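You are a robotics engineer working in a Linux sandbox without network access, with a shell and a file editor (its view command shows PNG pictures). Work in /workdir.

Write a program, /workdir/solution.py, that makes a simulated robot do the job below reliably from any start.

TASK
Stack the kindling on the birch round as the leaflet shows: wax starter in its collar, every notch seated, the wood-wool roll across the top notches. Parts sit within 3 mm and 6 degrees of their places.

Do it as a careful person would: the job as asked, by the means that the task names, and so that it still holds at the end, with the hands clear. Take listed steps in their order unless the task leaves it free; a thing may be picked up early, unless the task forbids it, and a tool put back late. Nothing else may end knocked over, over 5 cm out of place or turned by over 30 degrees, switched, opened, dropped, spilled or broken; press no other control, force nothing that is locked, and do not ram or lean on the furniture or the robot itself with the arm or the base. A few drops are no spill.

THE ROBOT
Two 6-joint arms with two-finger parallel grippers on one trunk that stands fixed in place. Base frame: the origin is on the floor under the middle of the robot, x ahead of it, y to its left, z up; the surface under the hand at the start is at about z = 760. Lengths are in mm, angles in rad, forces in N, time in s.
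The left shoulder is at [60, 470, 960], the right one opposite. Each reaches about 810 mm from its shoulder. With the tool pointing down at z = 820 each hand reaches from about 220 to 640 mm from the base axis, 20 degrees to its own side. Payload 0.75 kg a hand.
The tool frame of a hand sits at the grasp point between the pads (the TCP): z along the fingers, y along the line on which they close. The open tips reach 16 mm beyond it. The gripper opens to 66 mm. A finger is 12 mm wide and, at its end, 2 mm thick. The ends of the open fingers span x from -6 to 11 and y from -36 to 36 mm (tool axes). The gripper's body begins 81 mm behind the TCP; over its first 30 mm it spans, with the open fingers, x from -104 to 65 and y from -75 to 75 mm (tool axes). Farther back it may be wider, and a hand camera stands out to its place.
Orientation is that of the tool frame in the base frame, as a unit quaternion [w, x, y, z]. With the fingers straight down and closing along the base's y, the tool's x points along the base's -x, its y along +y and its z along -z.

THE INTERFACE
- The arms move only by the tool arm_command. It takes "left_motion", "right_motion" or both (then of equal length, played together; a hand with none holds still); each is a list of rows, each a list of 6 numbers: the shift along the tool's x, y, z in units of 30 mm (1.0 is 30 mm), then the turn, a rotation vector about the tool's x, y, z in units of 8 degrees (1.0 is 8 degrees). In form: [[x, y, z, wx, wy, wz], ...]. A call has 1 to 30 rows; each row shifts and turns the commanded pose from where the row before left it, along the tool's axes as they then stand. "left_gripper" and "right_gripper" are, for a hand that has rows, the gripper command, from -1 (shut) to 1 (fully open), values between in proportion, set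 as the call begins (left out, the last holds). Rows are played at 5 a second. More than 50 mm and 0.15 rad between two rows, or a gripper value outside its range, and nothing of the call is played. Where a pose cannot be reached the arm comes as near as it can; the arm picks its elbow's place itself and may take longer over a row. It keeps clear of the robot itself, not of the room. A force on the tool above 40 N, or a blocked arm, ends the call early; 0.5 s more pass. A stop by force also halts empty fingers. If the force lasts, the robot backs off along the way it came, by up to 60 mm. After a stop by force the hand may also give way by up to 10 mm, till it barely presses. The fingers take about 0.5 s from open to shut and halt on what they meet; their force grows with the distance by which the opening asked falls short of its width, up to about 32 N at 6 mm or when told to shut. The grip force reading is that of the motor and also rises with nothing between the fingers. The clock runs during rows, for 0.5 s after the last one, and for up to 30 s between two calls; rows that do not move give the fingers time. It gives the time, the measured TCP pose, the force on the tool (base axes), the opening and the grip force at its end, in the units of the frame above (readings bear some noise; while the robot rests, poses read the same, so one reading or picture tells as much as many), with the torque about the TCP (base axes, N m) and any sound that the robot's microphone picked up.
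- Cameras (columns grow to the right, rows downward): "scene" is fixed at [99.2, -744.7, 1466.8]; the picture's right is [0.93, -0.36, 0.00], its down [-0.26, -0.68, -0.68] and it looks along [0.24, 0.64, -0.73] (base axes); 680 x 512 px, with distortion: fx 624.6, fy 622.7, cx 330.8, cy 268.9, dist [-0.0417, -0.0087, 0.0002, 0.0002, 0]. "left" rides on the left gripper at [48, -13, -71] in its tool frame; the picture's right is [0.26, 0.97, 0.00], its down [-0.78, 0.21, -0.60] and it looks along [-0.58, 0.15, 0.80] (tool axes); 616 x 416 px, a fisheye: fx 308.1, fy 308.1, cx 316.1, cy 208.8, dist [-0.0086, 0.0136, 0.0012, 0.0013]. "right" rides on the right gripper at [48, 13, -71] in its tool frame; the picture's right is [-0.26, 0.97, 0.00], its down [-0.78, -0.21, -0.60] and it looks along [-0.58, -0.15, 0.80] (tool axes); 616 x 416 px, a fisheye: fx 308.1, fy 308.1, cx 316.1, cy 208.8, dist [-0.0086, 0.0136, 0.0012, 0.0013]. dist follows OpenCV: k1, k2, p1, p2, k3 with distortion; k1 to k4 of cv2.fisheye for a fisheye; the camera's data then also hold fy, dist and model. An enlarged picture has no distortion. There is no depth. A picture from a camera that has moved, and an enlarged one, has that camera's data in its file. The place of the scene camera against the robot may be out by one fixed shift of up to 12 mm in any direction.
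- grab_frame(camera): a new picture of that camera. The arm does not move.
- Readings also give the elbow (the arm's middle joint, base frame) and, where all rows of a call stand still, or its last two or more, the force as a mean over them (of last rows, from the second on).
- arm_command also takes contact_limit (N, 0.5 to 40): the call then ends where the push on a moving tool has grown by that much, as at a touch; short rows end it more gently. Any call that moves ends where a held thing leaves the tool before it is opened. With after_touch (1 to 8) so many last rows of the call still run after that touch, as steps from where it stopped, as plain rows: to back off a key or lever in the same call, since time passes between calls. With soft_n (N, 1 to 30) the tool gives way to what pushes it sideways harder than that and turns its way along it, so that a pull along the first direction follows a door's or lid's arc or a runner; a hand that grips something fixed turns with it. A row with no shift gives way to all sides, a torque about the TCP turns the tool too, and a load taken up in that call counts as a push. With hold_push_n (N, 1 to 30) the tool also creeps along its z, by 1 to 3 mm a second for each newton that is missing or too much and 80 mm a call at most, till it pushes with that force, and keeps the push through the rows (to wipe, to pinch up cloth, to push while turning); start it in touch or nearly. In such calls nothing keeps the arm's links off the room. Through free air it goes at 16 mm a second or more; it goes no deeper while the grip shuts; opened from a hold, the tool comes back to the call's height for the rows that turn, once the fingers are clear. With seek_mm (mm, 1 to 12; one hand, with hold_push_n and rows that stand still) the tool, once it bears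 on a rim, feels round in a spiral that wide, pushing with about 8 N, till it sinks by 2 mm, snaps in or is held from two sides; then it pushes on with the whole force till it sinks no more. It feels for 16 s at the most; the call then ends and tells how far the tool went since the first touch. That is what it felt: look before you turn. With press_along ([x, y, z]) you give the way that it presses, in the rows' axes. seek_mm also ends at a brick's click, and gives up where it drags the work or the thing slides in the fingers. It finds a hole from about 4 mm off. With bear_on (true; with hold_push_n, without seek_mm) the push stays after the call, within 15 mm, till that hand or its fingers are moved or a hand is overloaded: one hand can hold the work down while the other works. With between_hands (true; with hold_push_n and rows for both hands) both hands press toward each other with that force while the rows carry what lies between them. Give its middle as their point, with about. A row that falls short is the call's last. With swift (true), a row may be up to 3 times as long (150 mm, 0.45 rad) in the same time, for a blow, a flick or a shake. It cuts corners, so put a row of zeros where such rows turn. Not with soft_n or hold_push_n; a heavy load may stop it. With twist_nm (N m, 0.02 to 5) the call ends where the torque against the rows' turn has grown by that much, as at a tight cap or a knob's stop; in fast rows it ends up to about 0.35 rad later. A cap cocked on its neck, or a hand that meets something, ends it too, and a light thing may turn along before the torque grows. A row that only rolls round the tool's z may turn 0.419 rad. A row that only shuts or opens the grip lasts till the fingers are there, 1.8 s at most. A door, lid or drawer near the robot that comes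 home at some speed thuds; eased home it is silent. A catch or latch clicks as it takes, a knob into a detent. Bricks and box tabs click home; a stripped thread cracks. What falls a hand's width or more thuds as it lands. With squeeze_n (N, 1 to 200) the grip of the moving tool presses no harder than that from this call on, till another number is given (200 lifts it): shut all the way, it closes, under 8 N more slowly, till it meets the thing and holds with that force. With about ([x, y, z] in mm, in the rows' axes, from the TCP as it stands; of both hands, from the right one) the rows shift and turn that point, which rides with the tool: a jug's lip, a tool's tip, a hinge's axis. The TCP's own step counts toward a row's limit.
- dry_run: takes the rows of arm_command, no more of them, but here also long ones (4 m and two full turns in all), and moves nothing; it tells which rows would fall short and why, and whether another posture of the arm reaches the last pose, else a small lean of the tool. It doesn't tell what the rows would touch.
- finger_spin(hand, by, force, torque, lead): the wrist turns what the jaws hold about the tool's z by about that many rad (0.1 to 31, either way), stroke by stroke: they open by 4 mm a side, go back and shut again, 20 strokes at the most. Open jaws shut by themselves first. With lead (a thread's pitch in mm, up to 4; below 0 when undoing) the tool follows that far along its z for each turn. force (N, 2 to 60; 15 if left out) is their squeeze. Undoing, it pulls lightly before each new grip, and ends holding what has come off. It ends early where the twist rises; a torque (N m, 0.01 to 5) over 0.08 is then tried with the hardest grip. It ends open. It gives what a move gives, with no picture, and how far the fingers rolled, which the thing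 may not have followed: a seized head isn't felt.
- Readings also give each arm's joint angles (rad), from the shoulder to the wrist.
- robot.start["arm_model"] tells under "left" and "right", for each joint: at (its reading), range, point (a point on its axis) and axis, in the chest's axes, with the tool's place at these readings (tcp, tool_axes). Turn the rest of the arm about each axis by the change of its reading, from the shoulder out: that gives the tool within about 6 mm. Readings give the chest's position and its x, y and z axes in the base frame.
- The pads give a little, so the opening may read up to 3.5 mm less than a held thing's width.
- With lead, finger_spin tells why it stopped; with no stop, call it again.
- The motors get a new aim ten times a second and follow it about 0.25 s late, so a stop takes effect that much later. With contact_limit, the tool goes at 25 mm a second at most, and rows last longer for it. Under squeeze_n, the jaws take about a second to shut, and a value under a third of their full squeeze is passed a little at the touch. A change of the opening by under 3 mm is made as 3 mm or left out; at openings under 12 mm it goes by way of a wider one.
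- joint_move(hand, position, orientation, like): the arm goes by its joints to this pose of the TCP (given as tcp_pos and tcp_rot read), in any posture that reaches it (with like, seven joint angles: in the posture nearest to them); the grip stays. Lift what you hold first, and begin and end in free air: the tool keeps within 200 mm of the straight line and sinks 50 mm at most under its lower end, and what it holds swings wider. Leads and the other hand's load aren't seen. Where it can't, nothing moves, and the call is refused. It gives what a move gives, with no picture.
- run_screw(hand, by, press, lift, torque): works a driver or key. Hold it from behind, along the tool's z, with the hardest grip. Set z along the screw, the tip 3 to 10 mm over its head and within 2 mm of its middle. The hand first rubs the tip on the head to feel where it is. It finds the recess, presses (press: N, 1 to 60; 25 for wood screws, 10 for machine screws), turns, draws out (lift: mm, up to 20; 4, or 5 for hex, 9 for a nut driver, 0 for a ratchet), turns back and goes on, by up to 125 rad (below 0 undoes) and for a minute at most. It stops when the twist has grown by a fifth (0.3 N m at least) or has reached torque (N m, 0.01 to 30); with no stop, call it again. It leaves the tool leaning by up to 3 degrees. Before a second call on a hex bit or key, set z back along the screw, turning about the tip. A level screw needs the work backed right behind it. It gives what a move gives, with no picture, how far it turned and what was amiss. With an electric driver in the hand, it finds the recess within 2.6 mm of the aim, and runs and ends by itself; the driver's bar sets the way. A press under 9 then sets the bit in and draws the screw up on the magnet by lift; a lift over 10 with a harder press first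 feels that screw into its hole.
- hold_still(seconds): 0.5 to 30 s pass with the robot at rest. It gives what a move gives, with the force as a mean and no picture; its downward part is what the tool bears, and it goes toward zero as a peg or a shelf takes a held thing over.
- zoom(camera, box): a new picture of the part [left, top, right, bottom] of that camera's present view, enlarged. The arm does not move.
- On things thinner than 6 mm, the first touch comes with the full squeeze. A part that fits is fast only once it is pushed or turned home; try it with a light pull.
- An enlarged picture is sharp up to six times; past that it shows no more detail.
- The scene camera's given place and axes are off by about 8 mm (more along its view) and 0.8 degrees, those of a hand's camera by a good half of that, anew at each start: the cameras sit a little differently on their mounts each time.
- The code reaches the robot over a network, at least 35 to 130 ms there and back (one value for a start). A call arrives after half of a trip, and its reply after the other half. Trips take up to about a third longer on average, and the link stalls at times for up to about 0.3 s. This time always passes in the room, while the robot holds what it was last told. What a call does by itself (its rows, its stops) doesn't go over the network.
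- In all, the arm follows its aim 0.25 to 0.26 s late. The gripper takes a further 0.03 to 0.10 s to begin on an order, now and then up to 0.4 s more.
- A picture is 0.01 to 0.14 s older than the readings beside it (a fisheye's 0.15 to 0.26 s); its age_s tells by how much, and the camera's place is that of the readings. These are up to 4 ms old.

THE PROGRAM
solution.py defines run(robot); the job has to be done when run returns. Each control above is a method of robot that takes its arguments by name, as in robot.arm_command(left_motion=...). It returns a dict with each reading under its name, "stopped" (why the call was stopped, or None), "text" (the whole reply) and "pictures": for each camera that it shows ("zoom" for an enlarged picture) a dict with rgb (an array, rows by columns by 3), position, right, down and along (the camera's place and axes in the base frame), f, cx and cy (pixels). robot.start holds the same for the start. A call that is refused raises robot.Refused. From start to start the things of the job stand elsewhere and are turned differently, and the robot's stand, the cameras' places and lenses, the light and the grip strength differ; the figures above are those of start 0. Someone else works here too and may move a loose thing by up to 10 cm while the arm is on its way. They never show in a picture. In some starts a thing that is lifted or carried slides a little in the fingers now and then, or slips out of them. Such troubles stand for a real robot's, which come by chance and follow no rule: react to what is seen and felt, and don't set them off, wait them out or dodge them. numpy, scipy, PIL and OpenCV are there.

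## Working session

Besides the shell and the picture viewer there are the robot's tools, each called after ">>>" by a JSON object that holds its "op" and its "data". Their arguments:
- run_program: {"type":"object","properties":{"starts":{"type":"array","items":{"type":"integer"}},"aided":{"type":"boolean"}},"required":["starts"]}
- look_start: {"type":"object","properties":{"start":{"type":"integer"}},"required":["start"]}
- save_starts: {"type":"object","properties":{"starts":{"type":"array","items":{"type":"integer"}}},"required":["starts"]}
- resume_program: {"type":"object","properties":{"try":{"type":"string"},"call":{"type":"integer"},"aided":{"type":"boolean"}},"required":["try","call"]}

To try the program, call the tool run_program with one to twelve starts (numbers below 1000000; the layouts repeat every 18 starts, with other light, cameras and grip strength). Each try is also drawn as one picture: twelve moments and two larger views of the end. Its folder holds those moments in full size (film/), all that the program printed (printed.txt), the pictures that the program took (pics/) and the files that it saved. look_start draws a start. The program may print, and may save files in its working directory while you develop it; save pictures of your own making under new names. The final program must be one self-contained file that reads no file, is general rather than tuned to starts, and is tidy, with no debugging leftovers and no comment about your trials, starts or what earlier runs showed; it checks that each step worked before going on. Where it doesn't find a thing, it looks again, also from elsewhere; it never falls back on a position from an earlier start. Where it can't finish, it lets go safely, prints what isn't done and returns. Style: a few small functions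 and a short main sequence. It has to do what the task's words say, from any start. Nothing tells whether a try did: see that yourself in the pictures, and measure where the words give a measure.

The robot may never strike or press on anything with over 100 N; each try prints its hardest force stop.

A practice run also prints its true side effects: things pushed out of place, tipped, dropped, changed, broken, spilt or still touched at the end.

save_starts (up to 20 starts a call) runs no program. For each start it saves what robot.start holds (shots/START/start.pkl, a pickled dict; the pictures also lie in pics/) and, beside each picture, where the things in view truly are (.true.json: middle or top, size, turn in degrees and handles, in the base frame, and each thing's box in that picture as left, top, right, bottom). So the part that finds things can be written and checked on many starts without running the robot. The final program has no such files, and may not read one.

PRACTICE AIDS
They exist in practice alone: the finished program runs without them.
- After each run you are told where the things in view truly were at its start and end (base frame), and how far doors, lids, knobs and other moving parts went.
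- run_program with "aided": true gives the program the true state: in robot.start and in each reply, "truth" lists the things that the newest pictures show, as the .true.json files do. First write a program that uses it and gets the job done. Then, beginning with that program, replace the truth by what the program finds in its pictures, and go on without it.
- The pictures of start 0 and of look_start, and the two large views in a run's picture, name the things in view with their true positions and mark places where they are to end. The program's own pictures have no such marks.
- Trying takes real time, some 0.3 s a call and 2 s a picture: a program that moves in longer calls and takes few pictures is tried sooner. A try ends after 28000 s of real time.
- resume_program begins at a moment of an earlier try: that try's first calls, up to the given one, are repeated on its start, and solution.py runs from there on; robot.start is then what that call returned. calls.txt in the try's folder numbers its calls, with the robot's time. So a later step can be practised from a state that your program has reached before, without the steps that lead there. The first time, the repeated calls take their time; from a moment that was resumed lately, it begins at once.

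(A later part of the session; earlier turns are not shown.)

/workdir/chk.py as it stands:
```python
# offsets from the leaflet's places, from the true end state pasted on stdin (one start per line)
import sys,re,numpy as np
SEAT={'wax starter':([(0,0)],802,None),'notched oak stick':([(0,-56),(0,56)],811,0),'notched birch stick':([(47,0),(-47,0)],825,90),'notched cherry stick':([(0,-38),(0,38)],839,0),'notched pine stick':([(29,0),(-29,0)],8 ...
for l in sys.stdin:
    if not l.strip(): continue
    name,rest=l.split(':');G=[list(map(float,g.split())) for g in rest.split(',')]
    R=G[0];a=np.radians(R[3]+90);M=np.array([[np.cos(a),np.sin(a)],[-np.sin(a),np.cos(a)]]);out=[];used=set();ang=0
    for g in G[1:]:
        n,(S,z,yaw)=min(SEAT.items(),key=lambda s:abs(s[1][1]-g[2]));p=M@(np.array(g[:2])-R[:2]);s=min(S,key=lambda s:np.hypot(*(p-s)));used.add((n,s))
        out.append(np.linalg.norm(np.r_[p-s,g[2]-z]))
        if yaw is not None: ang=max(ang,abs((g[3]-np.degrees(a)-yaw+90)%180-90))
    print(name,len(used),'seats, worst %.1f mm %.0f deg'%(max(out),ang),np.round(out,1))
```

>>> {"op": "run_program", "data": {"starts": [130,131,132,133,134,135]}}

```text
start 130: the program ran to its end; ended at 495 s after 300 calls; force stops 0; side effects: none; picture: runs/040_start130/film.png
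truly, at the start (base frame, mm): birch round middle [388.0, 121.0, 784.0], turned -91.0 degrees; notched oak stick middle [370.0, 518.0, 776.0], turned -180.0 degrees; notched oak stick middle [352.0, -211.0, 776.0], turned 177.0 degrees; notched birch stick middle [349.0, -264.0, 776.0], turned 177.0 degrees; notched birch stick middle [370.0, 412.0, 776.0], turned -180.0 degrees; notched cherry stick middle [370.0, 465.0, 776.0], turned -180.0 degrees; notched cherry stick middle [357.0, -106.0, 776.0], turned 177.0 degrees; notched pine stick middle [355.0, -159.0, 776.0], turned 177.0 degrees; notched pine stick middle [370.0, 359.0, 776.0], turned -180.0 degrees; wax starter middle [340.0, 303.0, 777.0], turned 90.0 degrees; wood-wool roll middle [360.0, -51.0, 779.0], turned 87.0 degrees; black kindling tray middle [355.0, -157.0, 765.0], turned -93.0 degrees; green kindling tray middle [370.0, 410.0, 765.0], turned -90.0 degrees; kindling leaflet middle [632.0, 153.0, 893.0], turned -92.0 degrees; teaspoon middle [590.0, -240.0, 767.0], turned 170.0 degrees; remote power key middle [550.0, 472.0, 784.0], slid to -0.0 (shut 0.0, open 2.0)
truly, at the end (base frame, mm): birch round middle [388.0, 121.0, 784.0], turned -91.0 degrees; notched oak stick middle [390.0, 177.0, 811.0], turned 179.0 degrees; notched oak stick middle [388.0, 66.0, 811.0], turned -2.0 degrees; notched birch stick middle [342.0, 122.0, 825.0], turned -92.0 degrees; notched birch stick middle [436.0, 120.0, 825.0], turned 89.0 degrees; notched cherry stick middle [390.0, 159.0, 839.0], turned 179.0 degrees; notched cherry stick middle [388.0, 83.0, 839.0], turned -1.0 degrees; notched pine stick middle [417.0, 121.0, 853.0], turned -91.0 degrees; notched pine stick middle [359.0, 121.0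, 853.0], turned 89.0 degrees; wax starter middle [388.0, 122.0, 802.0], turned 75.0 degrees; wood-wool roll middle [388.0, 121.0, 873.0], turned 89.0 degrees; orange t-shirt middle [366.0, -476.0, 803.0], its own corners (two of the hem, then the upper outer ends) [[409.0, -395.0, 768.0], [435.0, -563.0, 778.0], [382.0, -541.0, 767.0], [365.0, -441.0, 767.0]], the middle of its top edge [308.0, -564.0, 773.0], 19% lying open; green kindling tray middle [370.0, 410.0, 765.0], turned -90.0 degrees; flat t-shirt basket middle [380.0, -465.0, 775.0], turned 90.0 degrees; remote power key middle [550.0, 472.0, 784.0], slid to -0.0 (shut 0.0, open 2.0); remote louder key middle [584.0, 470.0, 784.0], slid to -0.0 (shut 0.0, open 2.0)
truly, parts that move: remote power key slides from 0 (shut) to 2 (open) mm: -0 at the start, -0 to -0 on the way, -0 at the end; remote louder key slides from 0 (shut) to 2 (open) mm: -0 at the start, -0 to -0 on the way, -0 at the end; remote channel key slides from 0 (shut) to 2 (open) mm: -0 at the start, -0 to -0 on the way, -0 at the end; remote quieter key slides from 0 (shut) to 2 (open) mm: -0 at the start, -0 to -0 on the way, -0 at the end

start 131: the program ran to its end; ended at 490 s after 291 calls; force stops 0; side effects: none; picture: runs/040_start131/film.png
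truly, at the start (base frame, mm): birch round middle [390.0, 223.0, 784.0], turned -97.0 degrees; notched oak stick middle [370.0, 618.0, 776.0], turned -180.0 degrees; notched oak stick middle [370.0, -115.0, 776.0], turned -180.0 degrees; notched birch stick middle [370.0, -168.0, 776.0], turned -180.0 degrees; notched birch stick middle [370.0, 512.0, 776.0], turned -180.0 degrees; notched cherry stick middle [370.0, 565.0, 776.0], turned -180.0 degrees; notched cherry stick middle [370.0, -9.0, 776.0], turned 180.0 degrees; notched pine stick middle [370.0, -62.0, 776.0], turned -180.0 degrees; notched pine stick middle [370.0, 459.0, 776.0], turned -180.0 degrees; wax starter middle [340.0, 403.0, 777.0], turned 90.0 degrees; wood-wool roll middle [370.0, 46.0, 779.0], turned 90.0 degrees; black kindling tray middle [370.0, -60.0, 765.0], turned -90.0 degrees; green kindling tray middle [370.0, 510.0, 765.0], turned -90.0 degrees; right table drawer middle [410.0, -100.0, 650.0], slid to 0.0 (shut 0.0, open 330.0); teaspoon middle [590.0, -140.0, 767.0], turned 170.0 degrees; kindling leaflet middle [648.0, 201.0, 893.0], turned -88.0 degrees
truly, at the end (base frame, mm): birch round middle [390.0, 222.0, 784.0], turned -97.0 degrees; notched oak stick middle [398.0, 278.0, 811.0], turned 173.0 degrees; notched oak stick middle [384.0, 167.0, 811.0], turned -7.0 degrees; notched birch stick middle [437.0, 216.0, 825.0], turned -97.0 degrees; notched birch stick middle [344.0, 228.0, 825.0], turned 83.0 degrees; notched cherry stick middle [386.0, 184.0, 839.0], turned 173.0 degrees; notched cherry stick middle [396.0, 260.0, 839.0], turned 173.0 degrees; notched pine stick middle [420.0, 218.0, 853.0], turned -97.0 degrees; notched pine stick middle [362.0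, 226.0, 853.0], turned 83.0 degrees; wax starter middle [391.0, 223.0, 802.0], turned 66.0 degrees; wood-wool roll middle [390.0, 222.0, 873.0], turned 83.0 degrees; orange t-shirt middle [366.0, -376.0, 803.0], its own corners (two of the hem, then the upper outer ends) [[409.0, -295.0, 768.0], [435.0, -463.0, 778.0], [382.0, -441.0, 767.0], [365.0, -341.0, 767.0]], the middle of its top edge [308.0, -464.0, 773.0], 19% lying open; flat t-shirt basket middle [380.0, -365.0, 775.0], turned 90.0 degrees; green kindling tray middle [370.0, 510.0, 765.0], turned -90.0 degrees; mug middle [600.0, -420.0, 807.0], turned -70.0 degrees; remote power key middle [550.0, 572.0, 784.0], slid to -0.0 (shut 0.0, open 2.0)
truly, parts that move: right table drawer slides from 0 (shut) to 330 (open) mm: 0 at the start, 0 to 0 on the way, 0 at the end; remote power key slides from 0 (shut) to 2 (open) mm: -0 at the start, -0 to -0 on the way, -0 at the end; remote louder key slides from 0 (shut) to 2 (open) mm: -0 at the start, -0 to -0 on the way, -0 at the end; left table drawer slides from 0 (shut) to 330 (open) mm: 0 at the start, 0 to 0 on the way, 0 at the end; remote channel key slides from 0 (shut) to 2 (open) mm: -0 at the start, -0 to -0 on the way, -0 at the end

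start 132: the program ran to its end; ended at 497 s after 299 calls; force stops 0; side effects: none; picture: runs/040_start132/film.png
truly, at the start (base frame, mm): birch round middle [395.0, 237.0, 784.0], turned -88.0 degrees; notched oak stick middle [370.0, 618.0, 776.0], turned -180.0 degrees; notched oak stick middle [366.0, -107.0, 776.0], turned -176.0 degrees; notched birch stick middle [369.0, -160.0, 776.0], turned -176.0 degrees; notched birch stick middle [370.0, 512.0, 776.0], turned -180.0 degrees; notched cherry stick middle [370.0, 565.0, 776.0], turned -180.0 degrees; notched cherry stick middle [359.0, -1.0, 776.0], turned -176.0 degrees; notched pine stick middle [362.0, -54.0, 776.0], turned -176.0 degrees; notched pine stick middle [370.0, 459.0, 776.0], turned -180.0 degrees; wax starter middle [340.0, 403.0, 777.0], turned 90.0 degrees; wood-wool roll middle [356.0, 54.0, 779.0], turned 94.0 degrees; black kindling tray middle [362.0, -52.0, 765.0], turned -86.0 degrees; green kindling tray middle [370.0, 510.0, 765.0], turned -90.0 degrees; right table drawer middle [410.0, -100.0, 650.0], slid to 0.0 (shut 0.0, open 330.0); teaspoon middle [590.0, -140.0, 767.0], turned 170.0 degrees; remote power key middle [550.0, 572.0, 784.0], slid to -0.0 (shut 0.0, open 2.0)
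truly, at the end (base frame, mm): birch round middle [395.0, 237.0, 784.0], turned -88.0 degrees; notched oak stick middle [394.0, 294.0, 811.0], turned -178.0 degrees; notched oak stick middle [397.0, 181.0, 811.0], turned 2.0 degrees; notched birch stick middle [349.0, 236.0, 825.0], turned -88.0 degrees; notched birch stick middle [443.0, 239.0, 825.0], turned 92.0 degrees; notched cherry stick middle [397.0, 199.0, 839.0], turned -178.0 degrees; notched cherry stick middle [394.0, 275.0, 839.0], turned -178.0 degrees; notched pine stick middle [424.0, 238.0, 853.0], turned -88.0 degrees; notched pine stick middle [366.0, 237.0, 853.0], turned 92.0 degrees; wax starter middle [395.0, 238.0, 802.0], turned 69.0 degrees; wood-wool roll middle [394.0, 237.0, 873.0], turned 92.0 degrees; orange t-shirt middle [366.0, -376.0, 803.0], its own corners (two of the hem, then the upper outer ends) [[409.0, -295.0, 768.0], [435.0, -463.0, 778.0], [382.0, -441.0, 767.0], [365.0, -341.0, 767.0]], the middle of its top edge [308.0, -464.0, 773.0], 19% lying open; flat t-shirt basket middle [380.0, -365.0, 775.0], turned 90.0 degrees; green kindling tray middle [370.0, 510.0, 765.0], turned -90.0 degrees; mug middle [600.0, -420.0, 807.0], turned -70.0 degrees; remote power key middle [550.0, 572.0, 784.0], slid to -0.0 (shut 0.0, open 2.0)
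truly, parts that move: right table drawer slides from 0 (shut) to 330 (open) mm: 0 at the start, 0 to 0 on the way, 0 at the end; remote power key slides from 0 (shut) to 2 (open) mm: -0 at the start, -0 to -0 on the way, -0 at the end; remote louder key slides from 0 (shut) to 2 (open) mm: -0 at the start, -0 to -0 on the way, -0 at the end; left table drawer slides from 0 (shut) to 330 (open) mm: 0 at the start, 0 to 0 on the way, 0 at the end; remote channel key slides from 0 (shut) to 2 (open) mm: -0 at the start, -0 to -0 on the way, -0 at the end

start 133: the program ran to its end; ended at 559 s after 333 calls; force stops 0; side effects: none; picture: runs/040_start133/film.png
truly, at the start (base frame, mm): birch round middle [412.0, 128.0, 784.0], turned -88.0 degrees; notched oak stick middle [370.0, 518.0, 776.0], turned -179.0 degrees; notched oak stick middle [391.0, -212.0, 776.0], turned 180.0 degrees; notched birch stick middle [391.0, -265.0, 776.0], turned 180.0 degrees; notched birch stick middle [371.0, 412.0, 776.0], turned -179.0 degrees; notched cherry stick middle [370.0, 465.0, 776.0], turned -179.0 degrees; notched cherry stick middle [392.0, -106.0, 776.0], turned 180.0 degrees; notched pine stick middle [392.0, -159.0, 776.0], turned 180.0 degrees; notched pine stick middle [372.0, 359.0, 776.0], turned -179.0 degrees; wax starter middle [342.0, 303.0, 777.0], turned 91.0 degrees; wood-wool roll middle [392.0, -51.0, 779.0], turned 90.0 degrees; black kindling tray middle [392.0, -157.0, 765.0], turned -90.0 degrees; kindling leaflet middle [649.0, 111.0, 893.0], turned -89.0 degrees; teaspoon middle [590.0, -240.0, 767.0], turned 170.0 degrees; right table drawer middle [410.0, -200.0, 650.0], slid to 0.0 (shut 0.0, open 330.0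); green kindling tray middle [371.0, 410.0, 765.0], turned -89.0 degrees
truly, at the end (base frame, mm): birch round middle [412.0, 128.0, 784.0], turned -88.0 degrees; notched oak stick middle [414.0, 72.0, 811.0], turned -178.0 degrees; notched oak stick middle [410.0, 184.0, 811.0], turned 2.0 degrees; notched birch stick middle [365.0, 126.0, 825.0], turned -88.0 degrees; notched birch stick middle [459.0, 129.0, 825.0], turned 92.0 degrees; notched cherry stick middle [413.0, 90.0, 839.0], turned -178.0 degrees; notched cherry stick middle [410.0, 166.0, 839.0], turned 2.0 degrees; notched pine stick middle [382.0, 127.0, 853.0], turned -88.0 degrees; notched pine stick middle [440.0, 129.0, 853.0], turned 93.0 degrees; wax starter middle [412.0, 128.0, 802.0], turned 77.0 degrees; wood-wool roll middle [412.0, 129.0, 873.0], turned 92.0 degrees; orange t-shirt middle [366.0, -476.0, 803.0], its own corners (two of the hem, then the upper outer ends) [[409.0, -395.0, 768.0], [436.0, -562.0, 778.0], [383.0, -540.0, 767.0], [366.0, -441.0, 767.0]], the middle of its top edge [308.0, -563.0, 773.0], 19% lying open; green kindling tray middle [371.0, 410.0, 765.0], turned -89.0 degrees; flat t-shirt basket middle [380.0, -465.0, 775.0], turned 90.0 degrees; remote power key middle [550.0, 472.0, 784.0], slid to -0.0 (shut 0.0, open 2.0); remote louder key middle [584.0, 470.0, 784.0], slid to -0.0 (shut 0.0, open 2.0)
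truly, parts that move: right table drawer slides from 0 (shut) to 330 (open) mm: 0 at the start, 0 to 0 on the way, 0 at the end; remote power key slides from 0 (shut) to 2 (open) mm: -0 at the start, -0 to -0 on the way, -0 at the end; remote louder key slides from 0 (shut) to 2 (open) mm: -0 at the start, -0 to -0 on the way, -0 at the end; remote channel key slides from 0 (shut) to 2 (open) mm: -0 at the start, -0 to -0 on the way, -0 at the end; left table drawer slides from 0 (shut) to 330 (open) mm: 0 at the start, 0 to 0 on the way, 0 at the end

start 134: the program ran to its end; ended at 476 s after 279 calls; force stops 0; side effects: none; picture: runs/040_start134/film.png
truly, at the start (base frame, mm): birch round middle [391.0, 238.0, 784.0], turned -90.0 degrees; notched oak stick middle [370.0, 618.0, 776.0], turned -180.0 degrees; notched oak stick middle [364.0, -115.0, 776.0], turned 173.0 degrees; notched birch stick middle [358.0, -167.0, 776.0], turned 173.0 degrees; notched birch stick middle [370.0, 512.0, 776.0], turned -180.0 degrees; notched cherry stick middle [370.0, 565.0, 776.0], turned -180.0 degrees; notched cherry stick middle [377.0, -9.0, 776.0], turned 173.0 degrees; notched pine stick middle [371.0, -62.0, 776.0], turned 173.0 degrees; notched pine stick middle [370.0, 459.0, 776.0], turned -180.0 degrees; wax starter middle [340.0, 403.0, 777.0], turned 90.0 degrees; wood-wool roll middle [384.0, 45.0, 779.0], turned 83.0 degrees; black kindling tray middle [371.0, -60.0, 765.0], turned -97.0 degrees; green kindling tray middle [370.0, 510.0, 765.0], turned -90.0 degrees; right table drawer middle [410.0, -100.0, 650.0], slid to 0.0 (shut 0.0, open 330.0); teaspoon middle [590.0, -140.0, 767.0], turned 170.0 degrees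; remote power key middle [550.0, 572.0, 784.0], slid to -0.0 (shut 0.0, open 2.0)
truly, at the end (base frame, mm): birch round middle [392.0, 238.0, 784.0], turned -90.0 degrees; notched oak stick middle [392.0, 294.0, 811.0], turned -180.0 degrees; notched oak stick middle [393.0, 182.0, 811.0], turned 0.0 degrees; notched birch stick middle [439.0, 238.0, 825.0], turned -90.0 degrees; notched birch stick middle [345.0, 237.0, 825.0], turned 90.0 degrees; notched cherry stick middle [393.0, 200.0, 839.0], turned -179.0 degrees; notched cherry stick middle [392.0, 275.0, 839.0], turned -180.0 degrees; notched pine stick middle [363.0, 236.0, 853.0], turned -89.0 degrees; notched pine stick middle [422.0, 238.0, 853.0], turned 90.0 degrees; wax starter middle [391.0, 239.0, 802.0], turned 68.0 degrees; wood-wool roll middle [392.0, 238.0, 873.0], turned 90.0 degrees; orange t-shirt middle [366.0, -376.0, 803.0], its own corners (two of the hem, then the upper outer ends) [[409.0, -295.0, 768.0], [435.0, -463.0, 778.0], [382.0, -441.0, 767.0], [365.0, -341.0, 767.0]], the middle of its top edge [308.0, -464.0, 773.0], 19% lying open; flat t-shirt basket middle [380.0, -365.0, 775.0], turned 90.0 degrees; green kindling tray middle [370.0, 510.0, 765.0], turned -90.0 degrees; mug middle [600.0, -420.0, 807.0], turned -70.0 degrees; remote power key middle [550.0, 572.0, 784.0], slid to -0.0 (shut 0.0, open 2.0)
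truly, parts that move: right table drawer slides from 0 (shut) to 330 (open) mm: 0 at the start, 0 to 0 on the way, 0 at the end; remote power key slides from 0 (shut) to 2 (open) mm: -0 at the start, -0 to -0 on the way, -0 at the end; remote louder key slides from 0 (shut) to 2 (open) mm: -0 at the start, -0 to -0 on the way, -0 at the end; left table drawer slides from 0 (shut) to 330 (open) mm: 0 at the start, 0 to 0 on the way, 0 at the end; remote channel key slides from 0 (shut) to 2 (open) mm: -0 at the start, -0 to -0 on the way, -0 at the end

start 135: the program ran to its end; ended at 529 s after 309 calls; force stops 0; side effects: none; picture: runs/040_start135/film.png
truly, at the start (base frame, mm): birch round middle [413.0, 120.0, 784.0], turned -90.0 degrees; notched oak stick middle [360.0, 516.0, 776.0], turned 178.0 degrees; notched oak stick middle [386.0, -207.0, 776.0], turned -179.0 degrees; notched birch stick middle [387.0, -260.0, 776.0], turned -179.0 degrees; notched birch stick middle [357.0, 410.0, 776.0], turned 178.0 degrees; notched cherry stick middle [358.0, 463.0, 776.0], turned 178.0 degrees; notched cherry stick middle [384.0, -102.0, 776.0], turned -179.0 degrees; notched pine stick middle [385.0, -154.0, 776.0], turned -179.0 degrees; notched pine stick middle [355.0, 357.0, 776.0], turned 178.0 degrees; wax starter middle [324.0, 301.0, 777.0], turned 88.0 degrees; wood-wool roll middle [383.0, -47.0, 779.0], turned 91.0 degrees; black kindling tray middle [385.0, -152.0, 765.0], turned -89.0 degrees; green kindling tray middle [357.0, 408.0, 765.0], turned -92.0 degrees; remote power key middle [550.0, 472.0, 784.0], slid to -0.0 (shut 0.0, open 2.0); remote louder key middle [584.0, 470.0, 784.0], slid to -0.0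 (shut 0.0, open 2.0); remote channel key middle [584.0, 490.0, 784.0], slid to -0.0 (shut 0.0, open 2.0)
truly, at the end (base frame, mm): birch round middle [413.0, 120.0, 784.0], turned -90.0 degrees; notched oak stick middle [413.0, 176.0, 811.0], turned 180.0 degrees; notched oak stick middle [413.0, 64.0, 811.0], turned 0.0 degrees; notched birch stick middle [366.0, 119.0, 825.0], turned -90.0 degrees; notched birch stick middle [461.0, 120.0, 825.0], turned 90.0 degrees; notched cherry stick middle [413.0, 82.0, 839.0], turned 180.0 degrees; notched cherry stick middle [414.0, 158.0, 839.0], turned 0.0 degrees; notched pine stick middle [384.0, 120.0, 853.0], turned -90.0 degrees; notched pine stick middle [443.0, 119.0, 853.0], turned 90.0 degrees; wax starter middle [413.0, 120.0, 802.0], turned 78.0 degrees; wood-wool roll middle [413.0, 120.0, 873.0], turned 90.0 degrees; orange t-shirt middle [366.0, -476.0, 803.0], its own corners (two of the hem, then the upper outer ends) [[409.0, -395.0, 768.0], [435.0, -563.0, 778.0], [382.0, -541.0, 767.0], [365.0, -441.0, 767.0]], the middle of its top edge [308.0, -564.0, 773.0], 19% lying open; green kindling tray middle [357.0, 408.0, 765.0], turned -92.0 degrees; flat t-shirt basket middle [380.0, -465.0, 775.0], turned 90.0 degrees; remote power key middle [550.0, 472.0, 784.0], slid to -0.0 (shut 0.0, open 2.0); remote louder key middle [584.0, 470.0, 784.0], slid to -0.0 (shut 0.0, open 2.0)
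truly, parts that move: remote power key slides from 0 (shut) to 2 (open) mm: -0 at the start, -0 to -0 on the way, -0 at the end; remote louder key slides from 0 (shut) to 2 (open) mm: -0 at the start, -0 to -0 on the way, -0 at the end; remote channel key slides from 0 (shut) to 2 (open) mm: -0 at the start, -0 to -0 on the way, -0 at the end; left table drawer slides from 0 (shut) to 330 (open) mm: 0 at the start, 0 to 0 on the way, 0 at the end; right table drawer slides from 0 (shut) to 330 (open) mm: 0 at the start, 0 to 0 on the way, 0 at the end
```

```bash
cd /workdir && cmp solution.py final_v5.py && python chk.py <<'EOF'
130: 388 121 784 -91, 390 177 811 179, 388 66 811 -2, 342 122 825 -92, 436 120 825 89, 390 159 839 179, 388 83 839 -1, 417 121 853 -91, 359 121 853 89, 388 122 802 75, 388 121 873 89
131: 390 222 784 -97, 398 278 811 173, 384 167 811 -7, 437 216 825 -97, 344 228 825 83, 386 184 839 173, 396 260 839 173, 420 218 853 -97, 362 226 853 83, 391 223 802 66, 390 222 873 83
132: 395 237 784 -88, 394 294 811 -178, 397 181 811 2, 349 236 825 -88, 443 239 825 92, 397 199 839 -178, 394 275 839 -178, 424 238 853 -88, 366 237 853 92, 395 238 802 69, 394 237 873 92
133: 412 128 784 -88, 414 72 811 -178, 410 184 811 2, 365 126 825 -88, 459 129 825 92, 413 90 839 -178, 410 166 839 2, 382 127 853 -88, 440 129 853 93, 412 128 802 77, 412 129 873 92
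134: 392 238 784 -90, 392 294 811 -180, 393 182 811 0, 439 238 825 -90, 345 237 825 90, 393 200 839 -179, 392 275 839 -180, 363 236 853 -89, 422 238 853 90, 391 239 802 68, 392 238 873 90
135: 413 120 784 -90, 413 176 811 180, 413 64 811 0, 366 119 825 -90, 461 120 825 90, 413 82 839 180, 414 158 839 0, 384 120 853 -90, 443 119 853 90, 413 120 802 78, 413 120 873 90
EOF
wc -c runs/040_*/printed.txt
```

```text
130 10 seats, worst 1.4 mm 1 deg [1.  1.4 1.  1.  1.3 0.7 0.5 0.5 1.  0. ]
131 10 seats, worst 1.4 mm 0 deg [1.2 1.  0.4 0.7 0.7 1.4 1.3 0.9 1.4 0. ]
132 10 seats, worst 1.4 mm 0 deg [1.4 0.1 1.2 1.1 0.7 0.3 0.  1.  1.  1. ]
133 10 seats, worst 1.0 mm 1 deg [0.1 0.1 0.4 0.6 0.3 0.7 1.  1.  0.  1. ]
134 10 seats, worst 2.0 mm 1 deg [0.  1.  0.  1.  1.  1.  2.  1.  1.4 0. ]
135 10 seats, worst 1.4 mm 0 deg [0.  0.  1.  1.  0.  1.  0.  1.4 0.  0. ]
0 runs/040_start130/printed.txt
0 runs/040_start131/printed.txt
0 runs/040_start132/printed.txt
0 runs/040_start133/printed.txt
0 runs/040_start134/printed.txt
0 runs/040_start135/printed.txt
0 total
```

View /workdir/runs/040_start133/film.png

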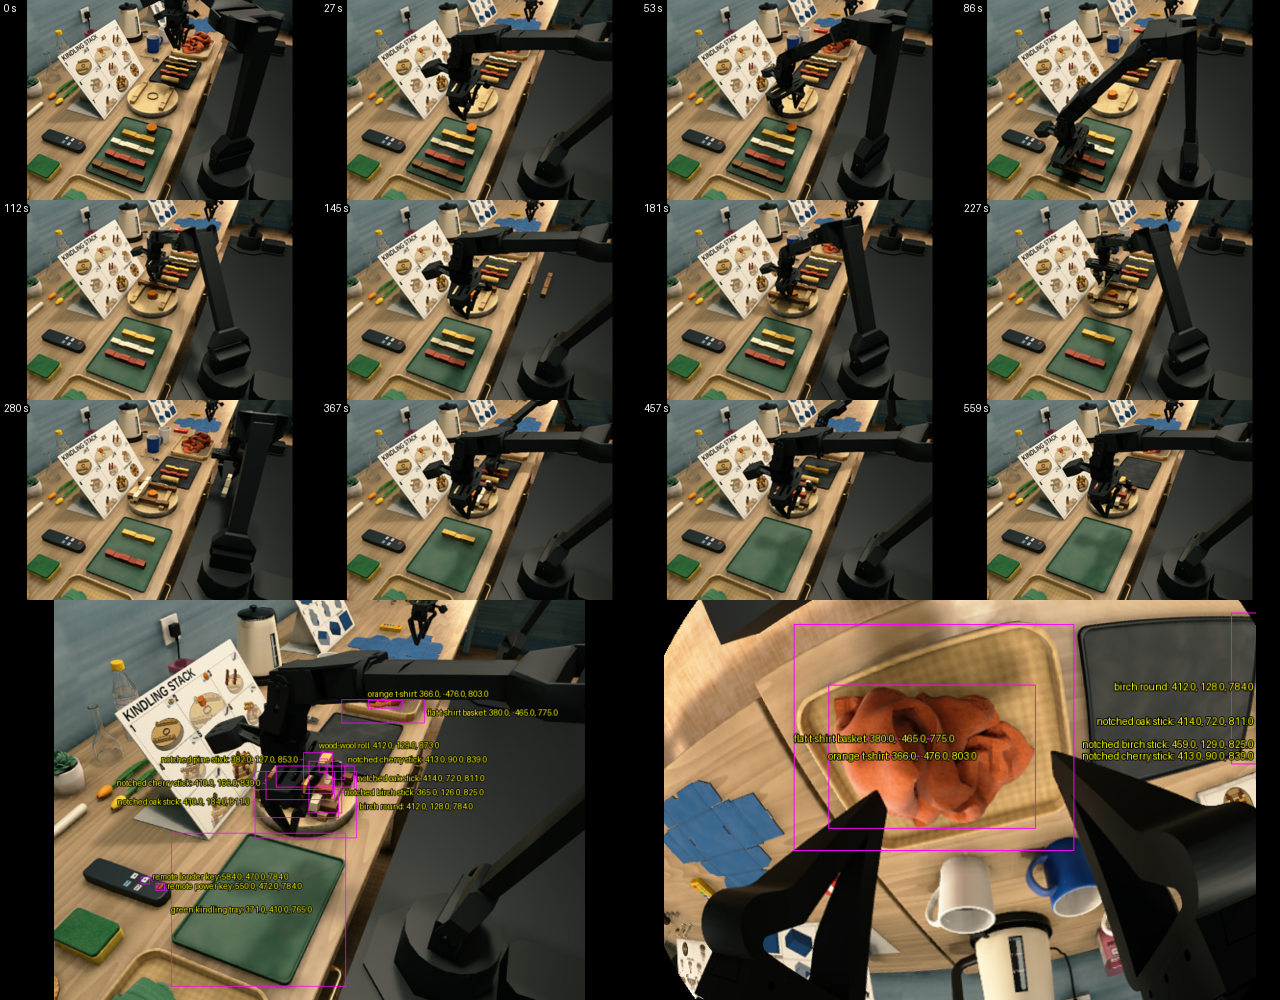

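>>> {"op": "run_program", "data": {"starts": [136,137,138,139,140,141]}}

```text
start 136: the program ran to its end; ended at 512 s after 310 calls; force stops 0; side effects: none; picture: runs/041_start136/film.png
truly, at the start (base frame, mm): birch round middle [411.0, -66.0, 784.0], turned -92.0 degrees; notched oak stick middle [370.0, 318.0, 776.0], turned -180.0 degrees; notched oak stick middle [354.0, -410.0, 776.0], turned -179.0 degrees; notched birch stick middle [355.0, -463.0, 776.0], turned -179.0 degrees; notched birch stick middle [370.0, 212.0, 776.0], turned -180.0 degrees; notched cherry stick middle [370.0, 265.0, 776.0], turned -180.0 degrees; notched cherry stick middle [352.0, -304.0, 776.0], turned -179.0 degrees; notched pine stick middle [353.0, -357.0, 776.0], turned -179.0 degrees; notched pine stick middle [370.0, 159.0, 776.0], turned -180.0 degrees; wax starter middle [340.0, 103.0, 777.0], turned 90.0 degrees; wood-wool roll middle [351.0, -249.0, 779.0], turned 91.0 degrees; green kindling tray middle [370.0, 210.0, 765.0], turned -90.0 degrees; black kindling tray middle [353.0, -355.0, 765.0], turned -89.0 degrees; kindling leaflet middle [652.0, -102.0, 893.0], turned -87.0 degrees; remote power key middle [550.0, 272.0, 784.0], slid to -0.0 (shut 0.0, open 2.0); teaspoon middle [590.0, -440.0, 767.0], turned 170.0 degrees
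truly, at the end (base frame, mm): birch round middle [411.0, -66.0, 784.0], turned -92.0 degrees; notched oak stick middle [413.0, -10.0, 811.0], turned -2.0 degrees; notched oak stick middle [411.0, -122.0, 811.0], turned 179.0 degrees; notched birch stick middle [365.0, -64.0, 825.0], turned -91.0 degrees; notched birch stick middle [459.0, -67.0, 825.0], turned 89.0 degrees; notched cherry stick middle [411.0, -104.0, 839.0], turned -1.0 degrees; notched cherry stick middle [413.0, -28.0, 839.0], turned 179.0 degrees; notched pine stick middle [441.0, -66.0, 853.0], turned -91.0 degrees; notched pine stick middle [382.0, -66.0, 853.0], turned 89.0 degrees; wax starter middle [412.0, -66.0, 802.0], turned 76.0 degrees; wood-wool roll middle [412.0, -66.0, 873.0], turned 88.0 degrees; black kindling tray middle [353.0, -355.0, 765.0], turned -89.0 degrees; green shorts middle [393.0, 528.0, 792.0], its own corners (two of the hem, then the upper outer ends) [[400.0, 572.0, 768.0], [394.0, 469.0, 767.0], [382.0, 479.0, 793.0], [348.0, 480.0, 767.0]], the middle of its top edge [403.0, 440.0, 803.0], 27% lying open; flat shorts basket middle [380.0, 515.0, 775.0], turned 90.0 degrees; green kindling tray middle [370.0, 210.0, 765.0], turned -90.0 degrees; orange t-shirt middle [366.0, -676.0, 803.0], its own corners (two of the hem, then the upper outer ends) [[409.0, -595.0, 768.0], [435.0, -763.0, 778.0], [382.0, -741.0, 767.0], [365.0, -641.0, 767.0]], the middle of its top edge [308.0, -764.0, 773.0], 19% lying open
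truly, parts that move: remote power key slides from 0 (shut) to 2 (open) mm: -0 at the start, -0 to -0 on the way, -0 at the end; remote louder key slides from 0 (shut) to 2 (open) mm: -0 at the start, -0 to -0 on the way, -0 at the end; remote channel key slides from 0 (shut) to 2 (open) mm: -0 at the start, -0 to -0 on the way, -0 at the end; remote quieter key slides from 0 (shut) to 2 (open) mm: -0 at the start, -0 to -0 on the way, -0 at the end

start 137: the program ran to its end; ended at 556 s after 327 calls; force stops 0; side effects: none; picture: runs/041_start137/film.png
truly, at the start (base frame, mm): birch round middle [427.0, -118.0, 784.0], turned -86.0 degrees; notched oak stick middle [420.0, 268.0, 776.0], turned -180.0 degrees; notched oak stick middle [424.0, -468.0, 776.0], turned -178.0 degrees; notched birch stick middle [425.0, -521.0, 776.0], turned -178.0 degrees; notched birch stick middle [420.0, 162.0, 776.0], turned -180.0 degrees; notched cherry stick middle [420.0, 215.0, 776.0], turned -180.0 degrees; notched cherry stick middle [420.0, -362.0, 776.0], turned -178.0 degrees; notched pine stick middle [422.0, -415.0, 776.0], turned -178.0 degrees; notched pine stick middle [420.0, 109.0, 776.0], turned -180.0 degrees; wax starter middle [390.0, 53.0, 777.0], turned 90.0 degrees; wood-wool roll middle [418.0, -307.0, 779.0], turned 92.0 degrees; black kindling tray middle [422.0, -413.0, 765.0], turned -88.0 degrees; green kindling tray middle [420.0, 160.0, 765.0], turned -90.0 degrees; teaspoon middle [640.0, -490.0, 767.0], turned 170.0 degrees; right table drawer middle [460.0, -450.0, 650.0], slid to 0.0 (shut 0.0, open 330.0); orange t-shirt middle [416.0, -726.0, 803.0], its own corners (two of the hem, then the upper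 outer ends) [[459.0, -645.0, 768.0], [485.0, -813.0, 778.0], [432.0, -791.0, 767.0], [415.0, -691.0, 767.0]], the middle of its top edge [358.0, -814.0, 773.0], 19% lying open
truly, at the end (base frame, mm): birch round middle [427.0, -118.0, 784.0], turned -86.0 degrees; notched oak stick middle [424.0, -62.0, 811.0], turned 4.0 degrees; notched oak stick middle [431.0, -175.0, 811.0], turned -176.0 degrees; notched birch stick middle [381.0, -121.0, 825.0], turned -86.0 degrees; notched birch stick middle [475.0, -115.0, 825.0], turned 94.0 degrees; notched cherry stick middle [426.0, -80.0, 839.0], turned 4.0 degrees; notched cherry stick middle [431.0, -156.0, 839.0], turned -176.0 degrees; notched pine stick middle [457.0, -115.0, 853.0], turned -86.0 degrees; notched pine stick middle [399.0, -119.0, 853.0], turned 94.0 degrees; wax starter middle [426.0, -117.0, 802.0], turned 77.0 degrees; wood-wool roll middle [428.0, -118.0, 873.0], turned 94.0 degrees; green shorts middle [443.0, 478.0, 792.0], its own corners (two of the hem, then the upper outer ends) [[450.0, 522.0, 768.0], [444.0, 419.0, 767.0], [432.0, 429.0, 793.0], [398.0, 430.0, 767.0]], the middle of its top edge [453.0, 390.0, 803.0], 27% lying open; black kindling tray middle [422.0, -413.0, 765.0], turned -88.0 degrees; flat shorts basket middle [430.0, 465.0, 775.0], turned 90.0 degrees; green kindling tray middle [420.0, 160.0, 765.0], turned -90.0 degrees; right table drawer middle [460.0, -450.0, 650.0], slid to 0.0 (shut 0.0, open 330.0)
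truly, parts that move: right table drawer slides from 0 (shut) to 330 (open) mm: 0 at the start, 0 to 0 on the way, 0 at the end; remote power key slides from 0 (shut) to 2 (open) mm: -0 at the start, -0 to -0 on the way, -0 at the end; left table drawer slides from 0 (shut) to 330 (open) mm: 0 at the start, 0 to 0 on the way, 0 at the end; remote louder key slides from 0 (shut) to 2 (open) mm: -0 at the start, -0 to -0 on the way, -0 at the end; remote channel key slides from 0 (shut) to 2 (open) mm: -0 at the start, -0 to -0 on the way, -0 at the end
Trying again, as the wood-wool roll has not stayed in its seat.

start 138: the program ran to its end; ended at 525 s after 314 calls; force stops 0; side effects: none; picture: runs/041_start138/film.png
truly, at the start (base frame, mm): birch round middle [374.0, 136.0, 784.0], turned -89.0 degrees; notched oak stick middle [370.0, 518.0, 776.0], turned -180.0 degrees; notched oak stick middle [351.0, -217.0, 776.0], turned -178.0 degrees; notched birch stick middle [353.0, -270.0, 776.0], turned -178.0 degrees; notched birch stick middle [370.0, 412.0, 776.0], turned -180.0 degrees; notched cherry stick middle [370.0, 465.0, 776.0], turned -180.0 degrees; notched cherry stick middle [348.0, -111.0, 776.0], turned -178.0 degrees; notched pine stick middle [350.0, -164.0, 776.0], turned -178.0 degrees; notched pine stick middle [370.0, 359.0, 776.0], turned -180.0 degrees; wax starter middle [340.0, 303.0, 777.0], turned 90.0 degrees; wood-wool roll middle [347.0, -56.0, 779.0], turned 92.0 degrees; green kindling tray middle [370.0, 410.0, 765.0], turned -90.0 degrees; remote power key middle [550.0, 472.0, 784.0], slid to -0.0 (shut 0.0, open 2.0); remote louder key middle [584.0, 470.0, 784.0], slid to -0.0 (shut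 0.0, open 2.0); remote channel key middle [584.0, 490.0, 784.0], slid to -0.0 (shut 0.0, open 2.0); remote quieter key middle [608.0, 470.0, 784.0], slid to -0.0 (shut 0.0, open 2.0)
truly, at the end (base frame, mm): birch round middle [375.0, 136.0, 784.0], turned -89.0 degrees; notched oak stick middle [376.0, 80.0, 811.0], turned -179.0 degrees; notched oak stick middle [374.0, 192.0, 811.0], turned 1.0 degrees; notched birch stick middle [422.0, 137.0, 825.0], turned -89.0 degrees; notched birch stick middle [328.0, 135.0, 825.0], turned 91.0 degrees; notched cherry stick middle [375.0, 173.0, 839.0], turned -179.0 degrees; notched cherry stick middle [376.0, 97.0, 839.0], turned 1.0 degrees; notched pine stick middle [405.0, 135.0, 853.0], turned -89.0 degrees; notched pine stick middle [347.0, 135.0, 853.0], turned 91.0 degrees; wax starter middle [376.0, 135.0, 802.0], turned 75.0 degrees; wood-wool roll middle [375.0, 135.0, 873.0], turned 91.0 degrees; orange t-shirt middle [366.0, -476.0, 803.0], its own corners (two of the hem, then the upper outer ends) [[409.0, -395.0, 768.0], [435.0, -563.0, 778.0], [382.0, -541.0, 767.0], [365.0, -441.0, 767.0]], the middle of its top edge [308.0, -564.0, 773.0], 19% lying open; flat t-shirt basket middle [380.0, -465.0, 775.0], turned 90.0 degrees; green kindling tray middle [370.0, 410.0, 765.0], turned -90.0 degrees; remote power key middle [550.0, 472.0, 784.0], slid to -0.0 (shut 0.0, open 2.0); black kindling tray middle [350.0, -162.0, 765.0], turned -88.0 degrees
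truly, parts that move: remote power key slides from 0 (shut) to 2 (open) mm: -0 at the start, -0 to -0 on the way, -0 at the end; remote louder key slides from 0 (shut) to 2 (open) mm: -0 at the start, -0 to -0 on the way, -0 at the end; remote channel key slides from 0 (shut) to 2 (open) mm: -0 at the start, -0 to -0 on the way, -0 at the end; remote quieter key slides from 0 (shut) to 2 (open) mm: -0 at the start, -0 to -0 on the way, -0 at the end; left table drawer slides from 0 (shut) to 330 (open) mm: 0 at the start, 0 to 0 on the way, 0 at the end; right table drawer slides from 0 (shut) to 330 (open) mm: 0 at the start, 0 to 0 on the way, 0 at the end

start 139: the program ran to its end; ended at 473 s after 285 calls; force stops 0; side effects: none; picture: runs/041_start139/film.png
truly, at the start (base frame, mm): birch round middle [373.0, 213.0, 784.0], turned -89.0 degrees; notched oak stick middle [373.0, 615.0, 776.0], turned -176.0 degrees; notched oak stick middle [370.0, -115.0, 776.0], turned -180.0 degrees; notched birch stick middle [370.0, -168.0, 776.0], turned -180.0 degrees; notched birch stick middle [382.0, 510.0, 776.0], turned -176.0 degrees; notched cherry stick middle [378.0, 562.0, 776.0], turned -176.0 degrees; notched cherry stick middle [370.0, -9.0, 776.0], turned -180.0 degrees; notched pine stick middle [370.0, -62.0, 776.0], turned -180.0 degrees; notched pine stick middle [386.0, 457.0, 776.0], turned -176.0 degrees; wax starter middle [360.0, 399.0, 777.0], turned 94.0 degrees; wood-wool roll middle [370.0, 46.0, 779.0], turned 90.0 degrees; black kindling tray middle [370.0, -60.0, 765.0], turned -90.0 degrees; green kindling tray middle [382.0, 508.0, 765.0], turned -86.0 degrees; right table drawer middle [410.0,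 -100.0, 650.0], slid to 0.0 (shut 0.0, open 330.0); teaspoon middle [590.0, -140.0, 767.0], turned 170.0 degrees; kindling leaflet middle [656.0, 183.0, 893.0], turned -90.0 degrees
truly, at the end (base frame, mm): birch round middle [373.0, 213.0, 784.0], turned -89.0 degrees; notched oak stick middle [373.0, 270.0, 811.0], turned -180.0 degrees; notched oak stick middle [375.0, 157.0, 811.0], turned 1.0 degrees; notched birch stick middle [421.0, 213.0, 825.0], turned -89.0 degrees; notched birch stick middle [327.0, 213.0, 825.0], turned 91.0 degrees; notched cherry stick middle [374.0, 251.0, 839.0], turned -180.0 degrees; notched cherry stick middle [374.0, 175.0, 839.0], turned -180.0 degrees; notched pine stick middle [404.0, 213.0, 853.0], turned -90.0 degrees; notched pine stick middle [345.0, 213.0, 853.0], turned 90.0 degrees; wax starter middle [374.0, 214.0, 802.0], turned 70.0 degrees; wood-wool roll middle [374.0, 212.0, 873.0], turned 91.0 degrees; orange t-shirt middle [366.0, -376.0, 803.0], its own corners (two of the hem, then the upper outer ends) [[409.0, -295.0, 768.0], [436.0, -462.0, 778.0], [382.0, -440.0, 767.0], [366.0, -341.0, 767.0]], the middle of its top edge [308.0, -463.0, 773.0], 19% lying open; flat t-shirt basket middle [380.0, -365.0, 775.0], turned 90.0 degrees; green kindling tray middle [382.0, 508.0, 765.0], turned -86.0 degrees; mug middle [600.0, -420.0, 807.0], turned -70.0 degrees; remote louder key middle [584.0, 570.0, 784.0], slid to -0.0 (shut 0.0, open 2.0)
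truly, parts that move: right table drawer slides from 0 (shut) to 330 (open) mm: 0 at the start, 0 to 0 on the way, 0 at the end; left table drawer slides from 0 (shut) to 330 (open) mm: 0 at the start, 0 to 0 on the way, 0 at the end; remote power key slides from 0 (shut) to 2 (open) mm: -0 at the start, -0 to -0 on the way, -0 at the end; remote louder key slides from 0 (shut) to 2 (open) mm: -0 at the start, -0 to -0 on the way, -0 at the end; remote channel key slides from 0 (shut) to 2 (open) mm: -0 at the start, -0 to -0 on the way, -0 at the end

start 140: the program ran to its end; ended at 572 s after 338 calls; force stops 0; side effects: none; picture: runs/041_start140/film.png
truly, at the start (base frame, mm): birch round middle [449.0, -124.0, 784.0], turned -85.0 degrees; notched oak stick middle [439.0, 270.0, 776.0], turned 177.0 degrees; notched oak stick middle [420.0, -465.0, 776.0], turned -180.0 degrees; notched birch stick middle [420.0, -518.0, 776.0], turned -180.0 degrees; notched birch stick middle [433.0, 164.0, 776.0], turned 177.0 degrees; notched cherry stick middle [436.0, 217.0, 776.0], turned 177.0 degrees; notched cherry stick middle [420.0, -359.0, 776.0], turned 180.0 degrees; notched pine stick middle [420.0, -412.0, 776.0], turned -180.0 degrees; notched pine stick middle [430.0, 112.0, 776.0], turned 177.0 degrees; wax starter middle [396.0, 57.0, 777.0], turned 87.0 degrees; wood-wool roll middle [420.0, -304.0, 779.0], turned 90.0 degrees; black kindling tray middle [420.0, -410.0, 765.0], turned -90.0 degrees; green kindling tray middle [433.0, 162.0, 765.0], turned -93.0 degrees; teaspoon middle [640.0, -490.0, 767.0], turned 170.0 degrees; right table drawer middle [460.0, -450.0, 650.0], slid to 0.0 (shut 0.0, open 330.0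); remote power key middle [600.0, 222.0, 784.0], slid to -0.0 (shut 0.0, open 2.0)
truly, at the end (base frame, mm): birch round middle [449.0, -123.0, 784.0], turned -85.0 degrees; notched oak stick middle [444.0, -67.0, 811.0], turned 6.0 degrees; notched oak stick middle [455.0, -179.0, 811.0], turned -174.0 degrees; notched birch stick middle [496.0, -119.0, 825.0], turned -84.0 degrees; notched birch stick middle [403.0, -128.0, 825.0], turned 95.0 degrees; notched cherry stick middle [446.0, -85.0, 839.0], turned 6.0 degrees; notched cherry stick middle [454.0, -161.0, 839.0], turned -174.0 degrees; notched pine stick middle [422.0, -126.0, 853.0], turned -84.0 degrees; notched pine stick middle [479.0, -120.0, 853.0], turned 96.0 degrees; wax starter middle [449.0, -123.0, 802.0], turned 69.0 degrees; wood-wool roll middle [449.0, -123.0, 873.0], turned 96.0 degrees; green shorts middle [443.0, 478.0, 792.0], its own corners (two of the hem, then the upper outer ends) [[450.0, 522.0, 768.0], [444.0, 419.0, 767.0], [432.0, 429.0, 793.0], [398.0, 430.0, 767.0]], the middle of its top edge [453.0, 390.0, 803.0], 27% lying open; black kindling tray middle [420.0, -410.0, 765.0], turned -90.0 degrees; flat shorts basket middle [430.0, 465.0, 775.0], turned 90.0 degrees; green kindling tray middle [433.0, 163.0, 765.0], turned -93.0 degrees; right table drawer middle [460.0, -450.0, 650.0], slid to 0.0 (shut 0.0, open 330.0)
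truly, parts that move: right table drawer slides from 0 (shut) to 330 (open) mm: 0 at the start, 0 to 0 on the way, 0 at the end; remote power key slides from 0 (shut) to 2 (open) mm: -0 at the start, -0 to -0 on the way, -0 at the end; left table drawer slides from 0 (shut) to 330 (open) mm: 0 at the start, 0 to 0 on the way, 0 at the end; remote louder key slides from 0 (shut) to 2 (open) mm: -0 at the start, -0 to -0 on the way, -0 at the end; remote channel key slides from 0 (shut) to 2 (open) mm: -0 at the start, -0 to -0 on the way, -0 at the end
Trying again, as the wax starter is no longer where it was.

start 141: the program ran to its end; ended at 633 s after 376 calls; force stops 0; side effects: none; picture: runs/041_start141/film.png
truly, at the start (base frame, mm): birch round middle [399.0, -83.0, 784.0], turned -89.0 degrees; notched oak stick middle [356.0, 311.0, 776.0], turned -173.0 degrees; notched oak stick middle [379.0, -416.0, 776.0], turned -177.0 degrees; notched birch stick middle [381.0, -469.0, 776.0], turned -177.0 degrees; notched birch stick middle [370.0, 206.0, 776.0], turned -173.0 degrees; notched cherry stick middle [363.0, 259.0, 776.0], turned -173.0 degrees; notched cherry stick middle [374.0, -310.0, 776.0], turned -177.0 degrees; notched pine stick middle [376.0, -363.0, 776.0], turned -177.0 degrees; notched pine stick middle [377.0, 154.0, 776.0], turned -173.0 degrees; wax starter middle [354.0, 94.0, 777.0], turned 97.0 degrees; wood-wool roll middle [372.0, -255.0, 779.0], turned 93.0 degrees; green kindling tray middle [370.0, 204.0, 765.0], turned -83.0 degrees; kindling leaflet middle [649.0, -60.0, 893.0], turned -91.0 degrees; black kindling tray middle [376.0, -361.0, 765.0], turned -87.0 degrees; television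 remote middle [619.0, 280.0, 772.0], turned 180.0 degrees; teaspoon middle [590.0, -440.0, 767.0], turned 170.0 degrees
truly, at the end (base frame, mm): birch round middle [399.0, -83.0, 784.0], turned -89.0 degrees; notched oak stick middle [399.0, -27.0, 811.0], turned 1.0 degrees; notched oak stick middle [401.0, -139.0, 811.0], turned -178.0 degrees; notched birch stick middle [447.0, -82.0, 825.0], turned -89.0 degrees; notched birch stick middle [353.0, -84.0, 825.0], turned 91.0 degrees; notched cherry stick middle [399.0, -44.0, 839.0], turned 2.0 degrees; notched cherry stick middle [402.0, -120.0, 839.0], turned -178.0 degrees; notched pine stick middle [429.0, -81.0, 853.0], turned -88.0 degrees; notched pine stick middle [371.0, -83.0, 853.0], turned 92.0 degrees; wax starter middle [399.0, -83.0, 802.0], turned 83.0 degrees; wood-wool roll middle [400.0, -83.0, 873.0], turned 91.0 degrees; green shorts middle [393.0, 528.0, 792.0], its own corners (two of the hem, then the upper outer ends) [[400.0, 572.0, 768.0], [394.0, 469.0, 767.0], [382.0, 479.0, 793.0], [348.0, 480.0, 767.0]], the middle of its top edge [403.0, 440.0, 803.0], 27% lying open; black kindling tray middle [376.0, -361.0, 765.0], turned -87.0 degrees; flat shorts basket middle [380.0, 515.0, 775.0], turned 90.0 degrees; orange t-shirt middle [366.0, -676.0, 803.0], its own corners (two of the hem, then the upper outer ends) [[409.0, -595.0, 768.0], [435.0, -763.0, 778.0], [382.0, -741.0, 767.0], [365.0, -641.0, 767.0]], the middle of its top edge [308.0, -764.0, 773.0], 19% lying open; green kindling tray middle [370.0, 204.0, 765.0], turned -83.0 degrees
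truly, parts that move: remote power key slides from 0 (shut) to 2 (open) mm: -0 at the start, -0 to -0 on the way, -0 at the end; left table drawer slides from 0 (shut) to 330 (open) mm: 0 at the start, 0 to 0 on the way, 0 at the end; remote louder key slides from 0 (shut) to 2 (open) mm: -0 at the start, -0 to -0 on the way, -0 at the end; right table drawer slides from 0 (shut) to 330 (open) mm: 0 at the start, 0 to 0 on the way, 0 at the end; remote channel key slides from 0 (shut) to 2 (open) mm: -0 at the start, -0 to -0 on the way, -0 at the end
Trying again, as the left arm stopped in row 4 (left hand): the held thing left the tool; the commanded pose is now the measured one.
Trying again, as the left arm stopped in row 4 (left hand): the held thing left the tool; the commanded pose is now the measured one.
Trying again, as the cherry stick does not lie upright.
```

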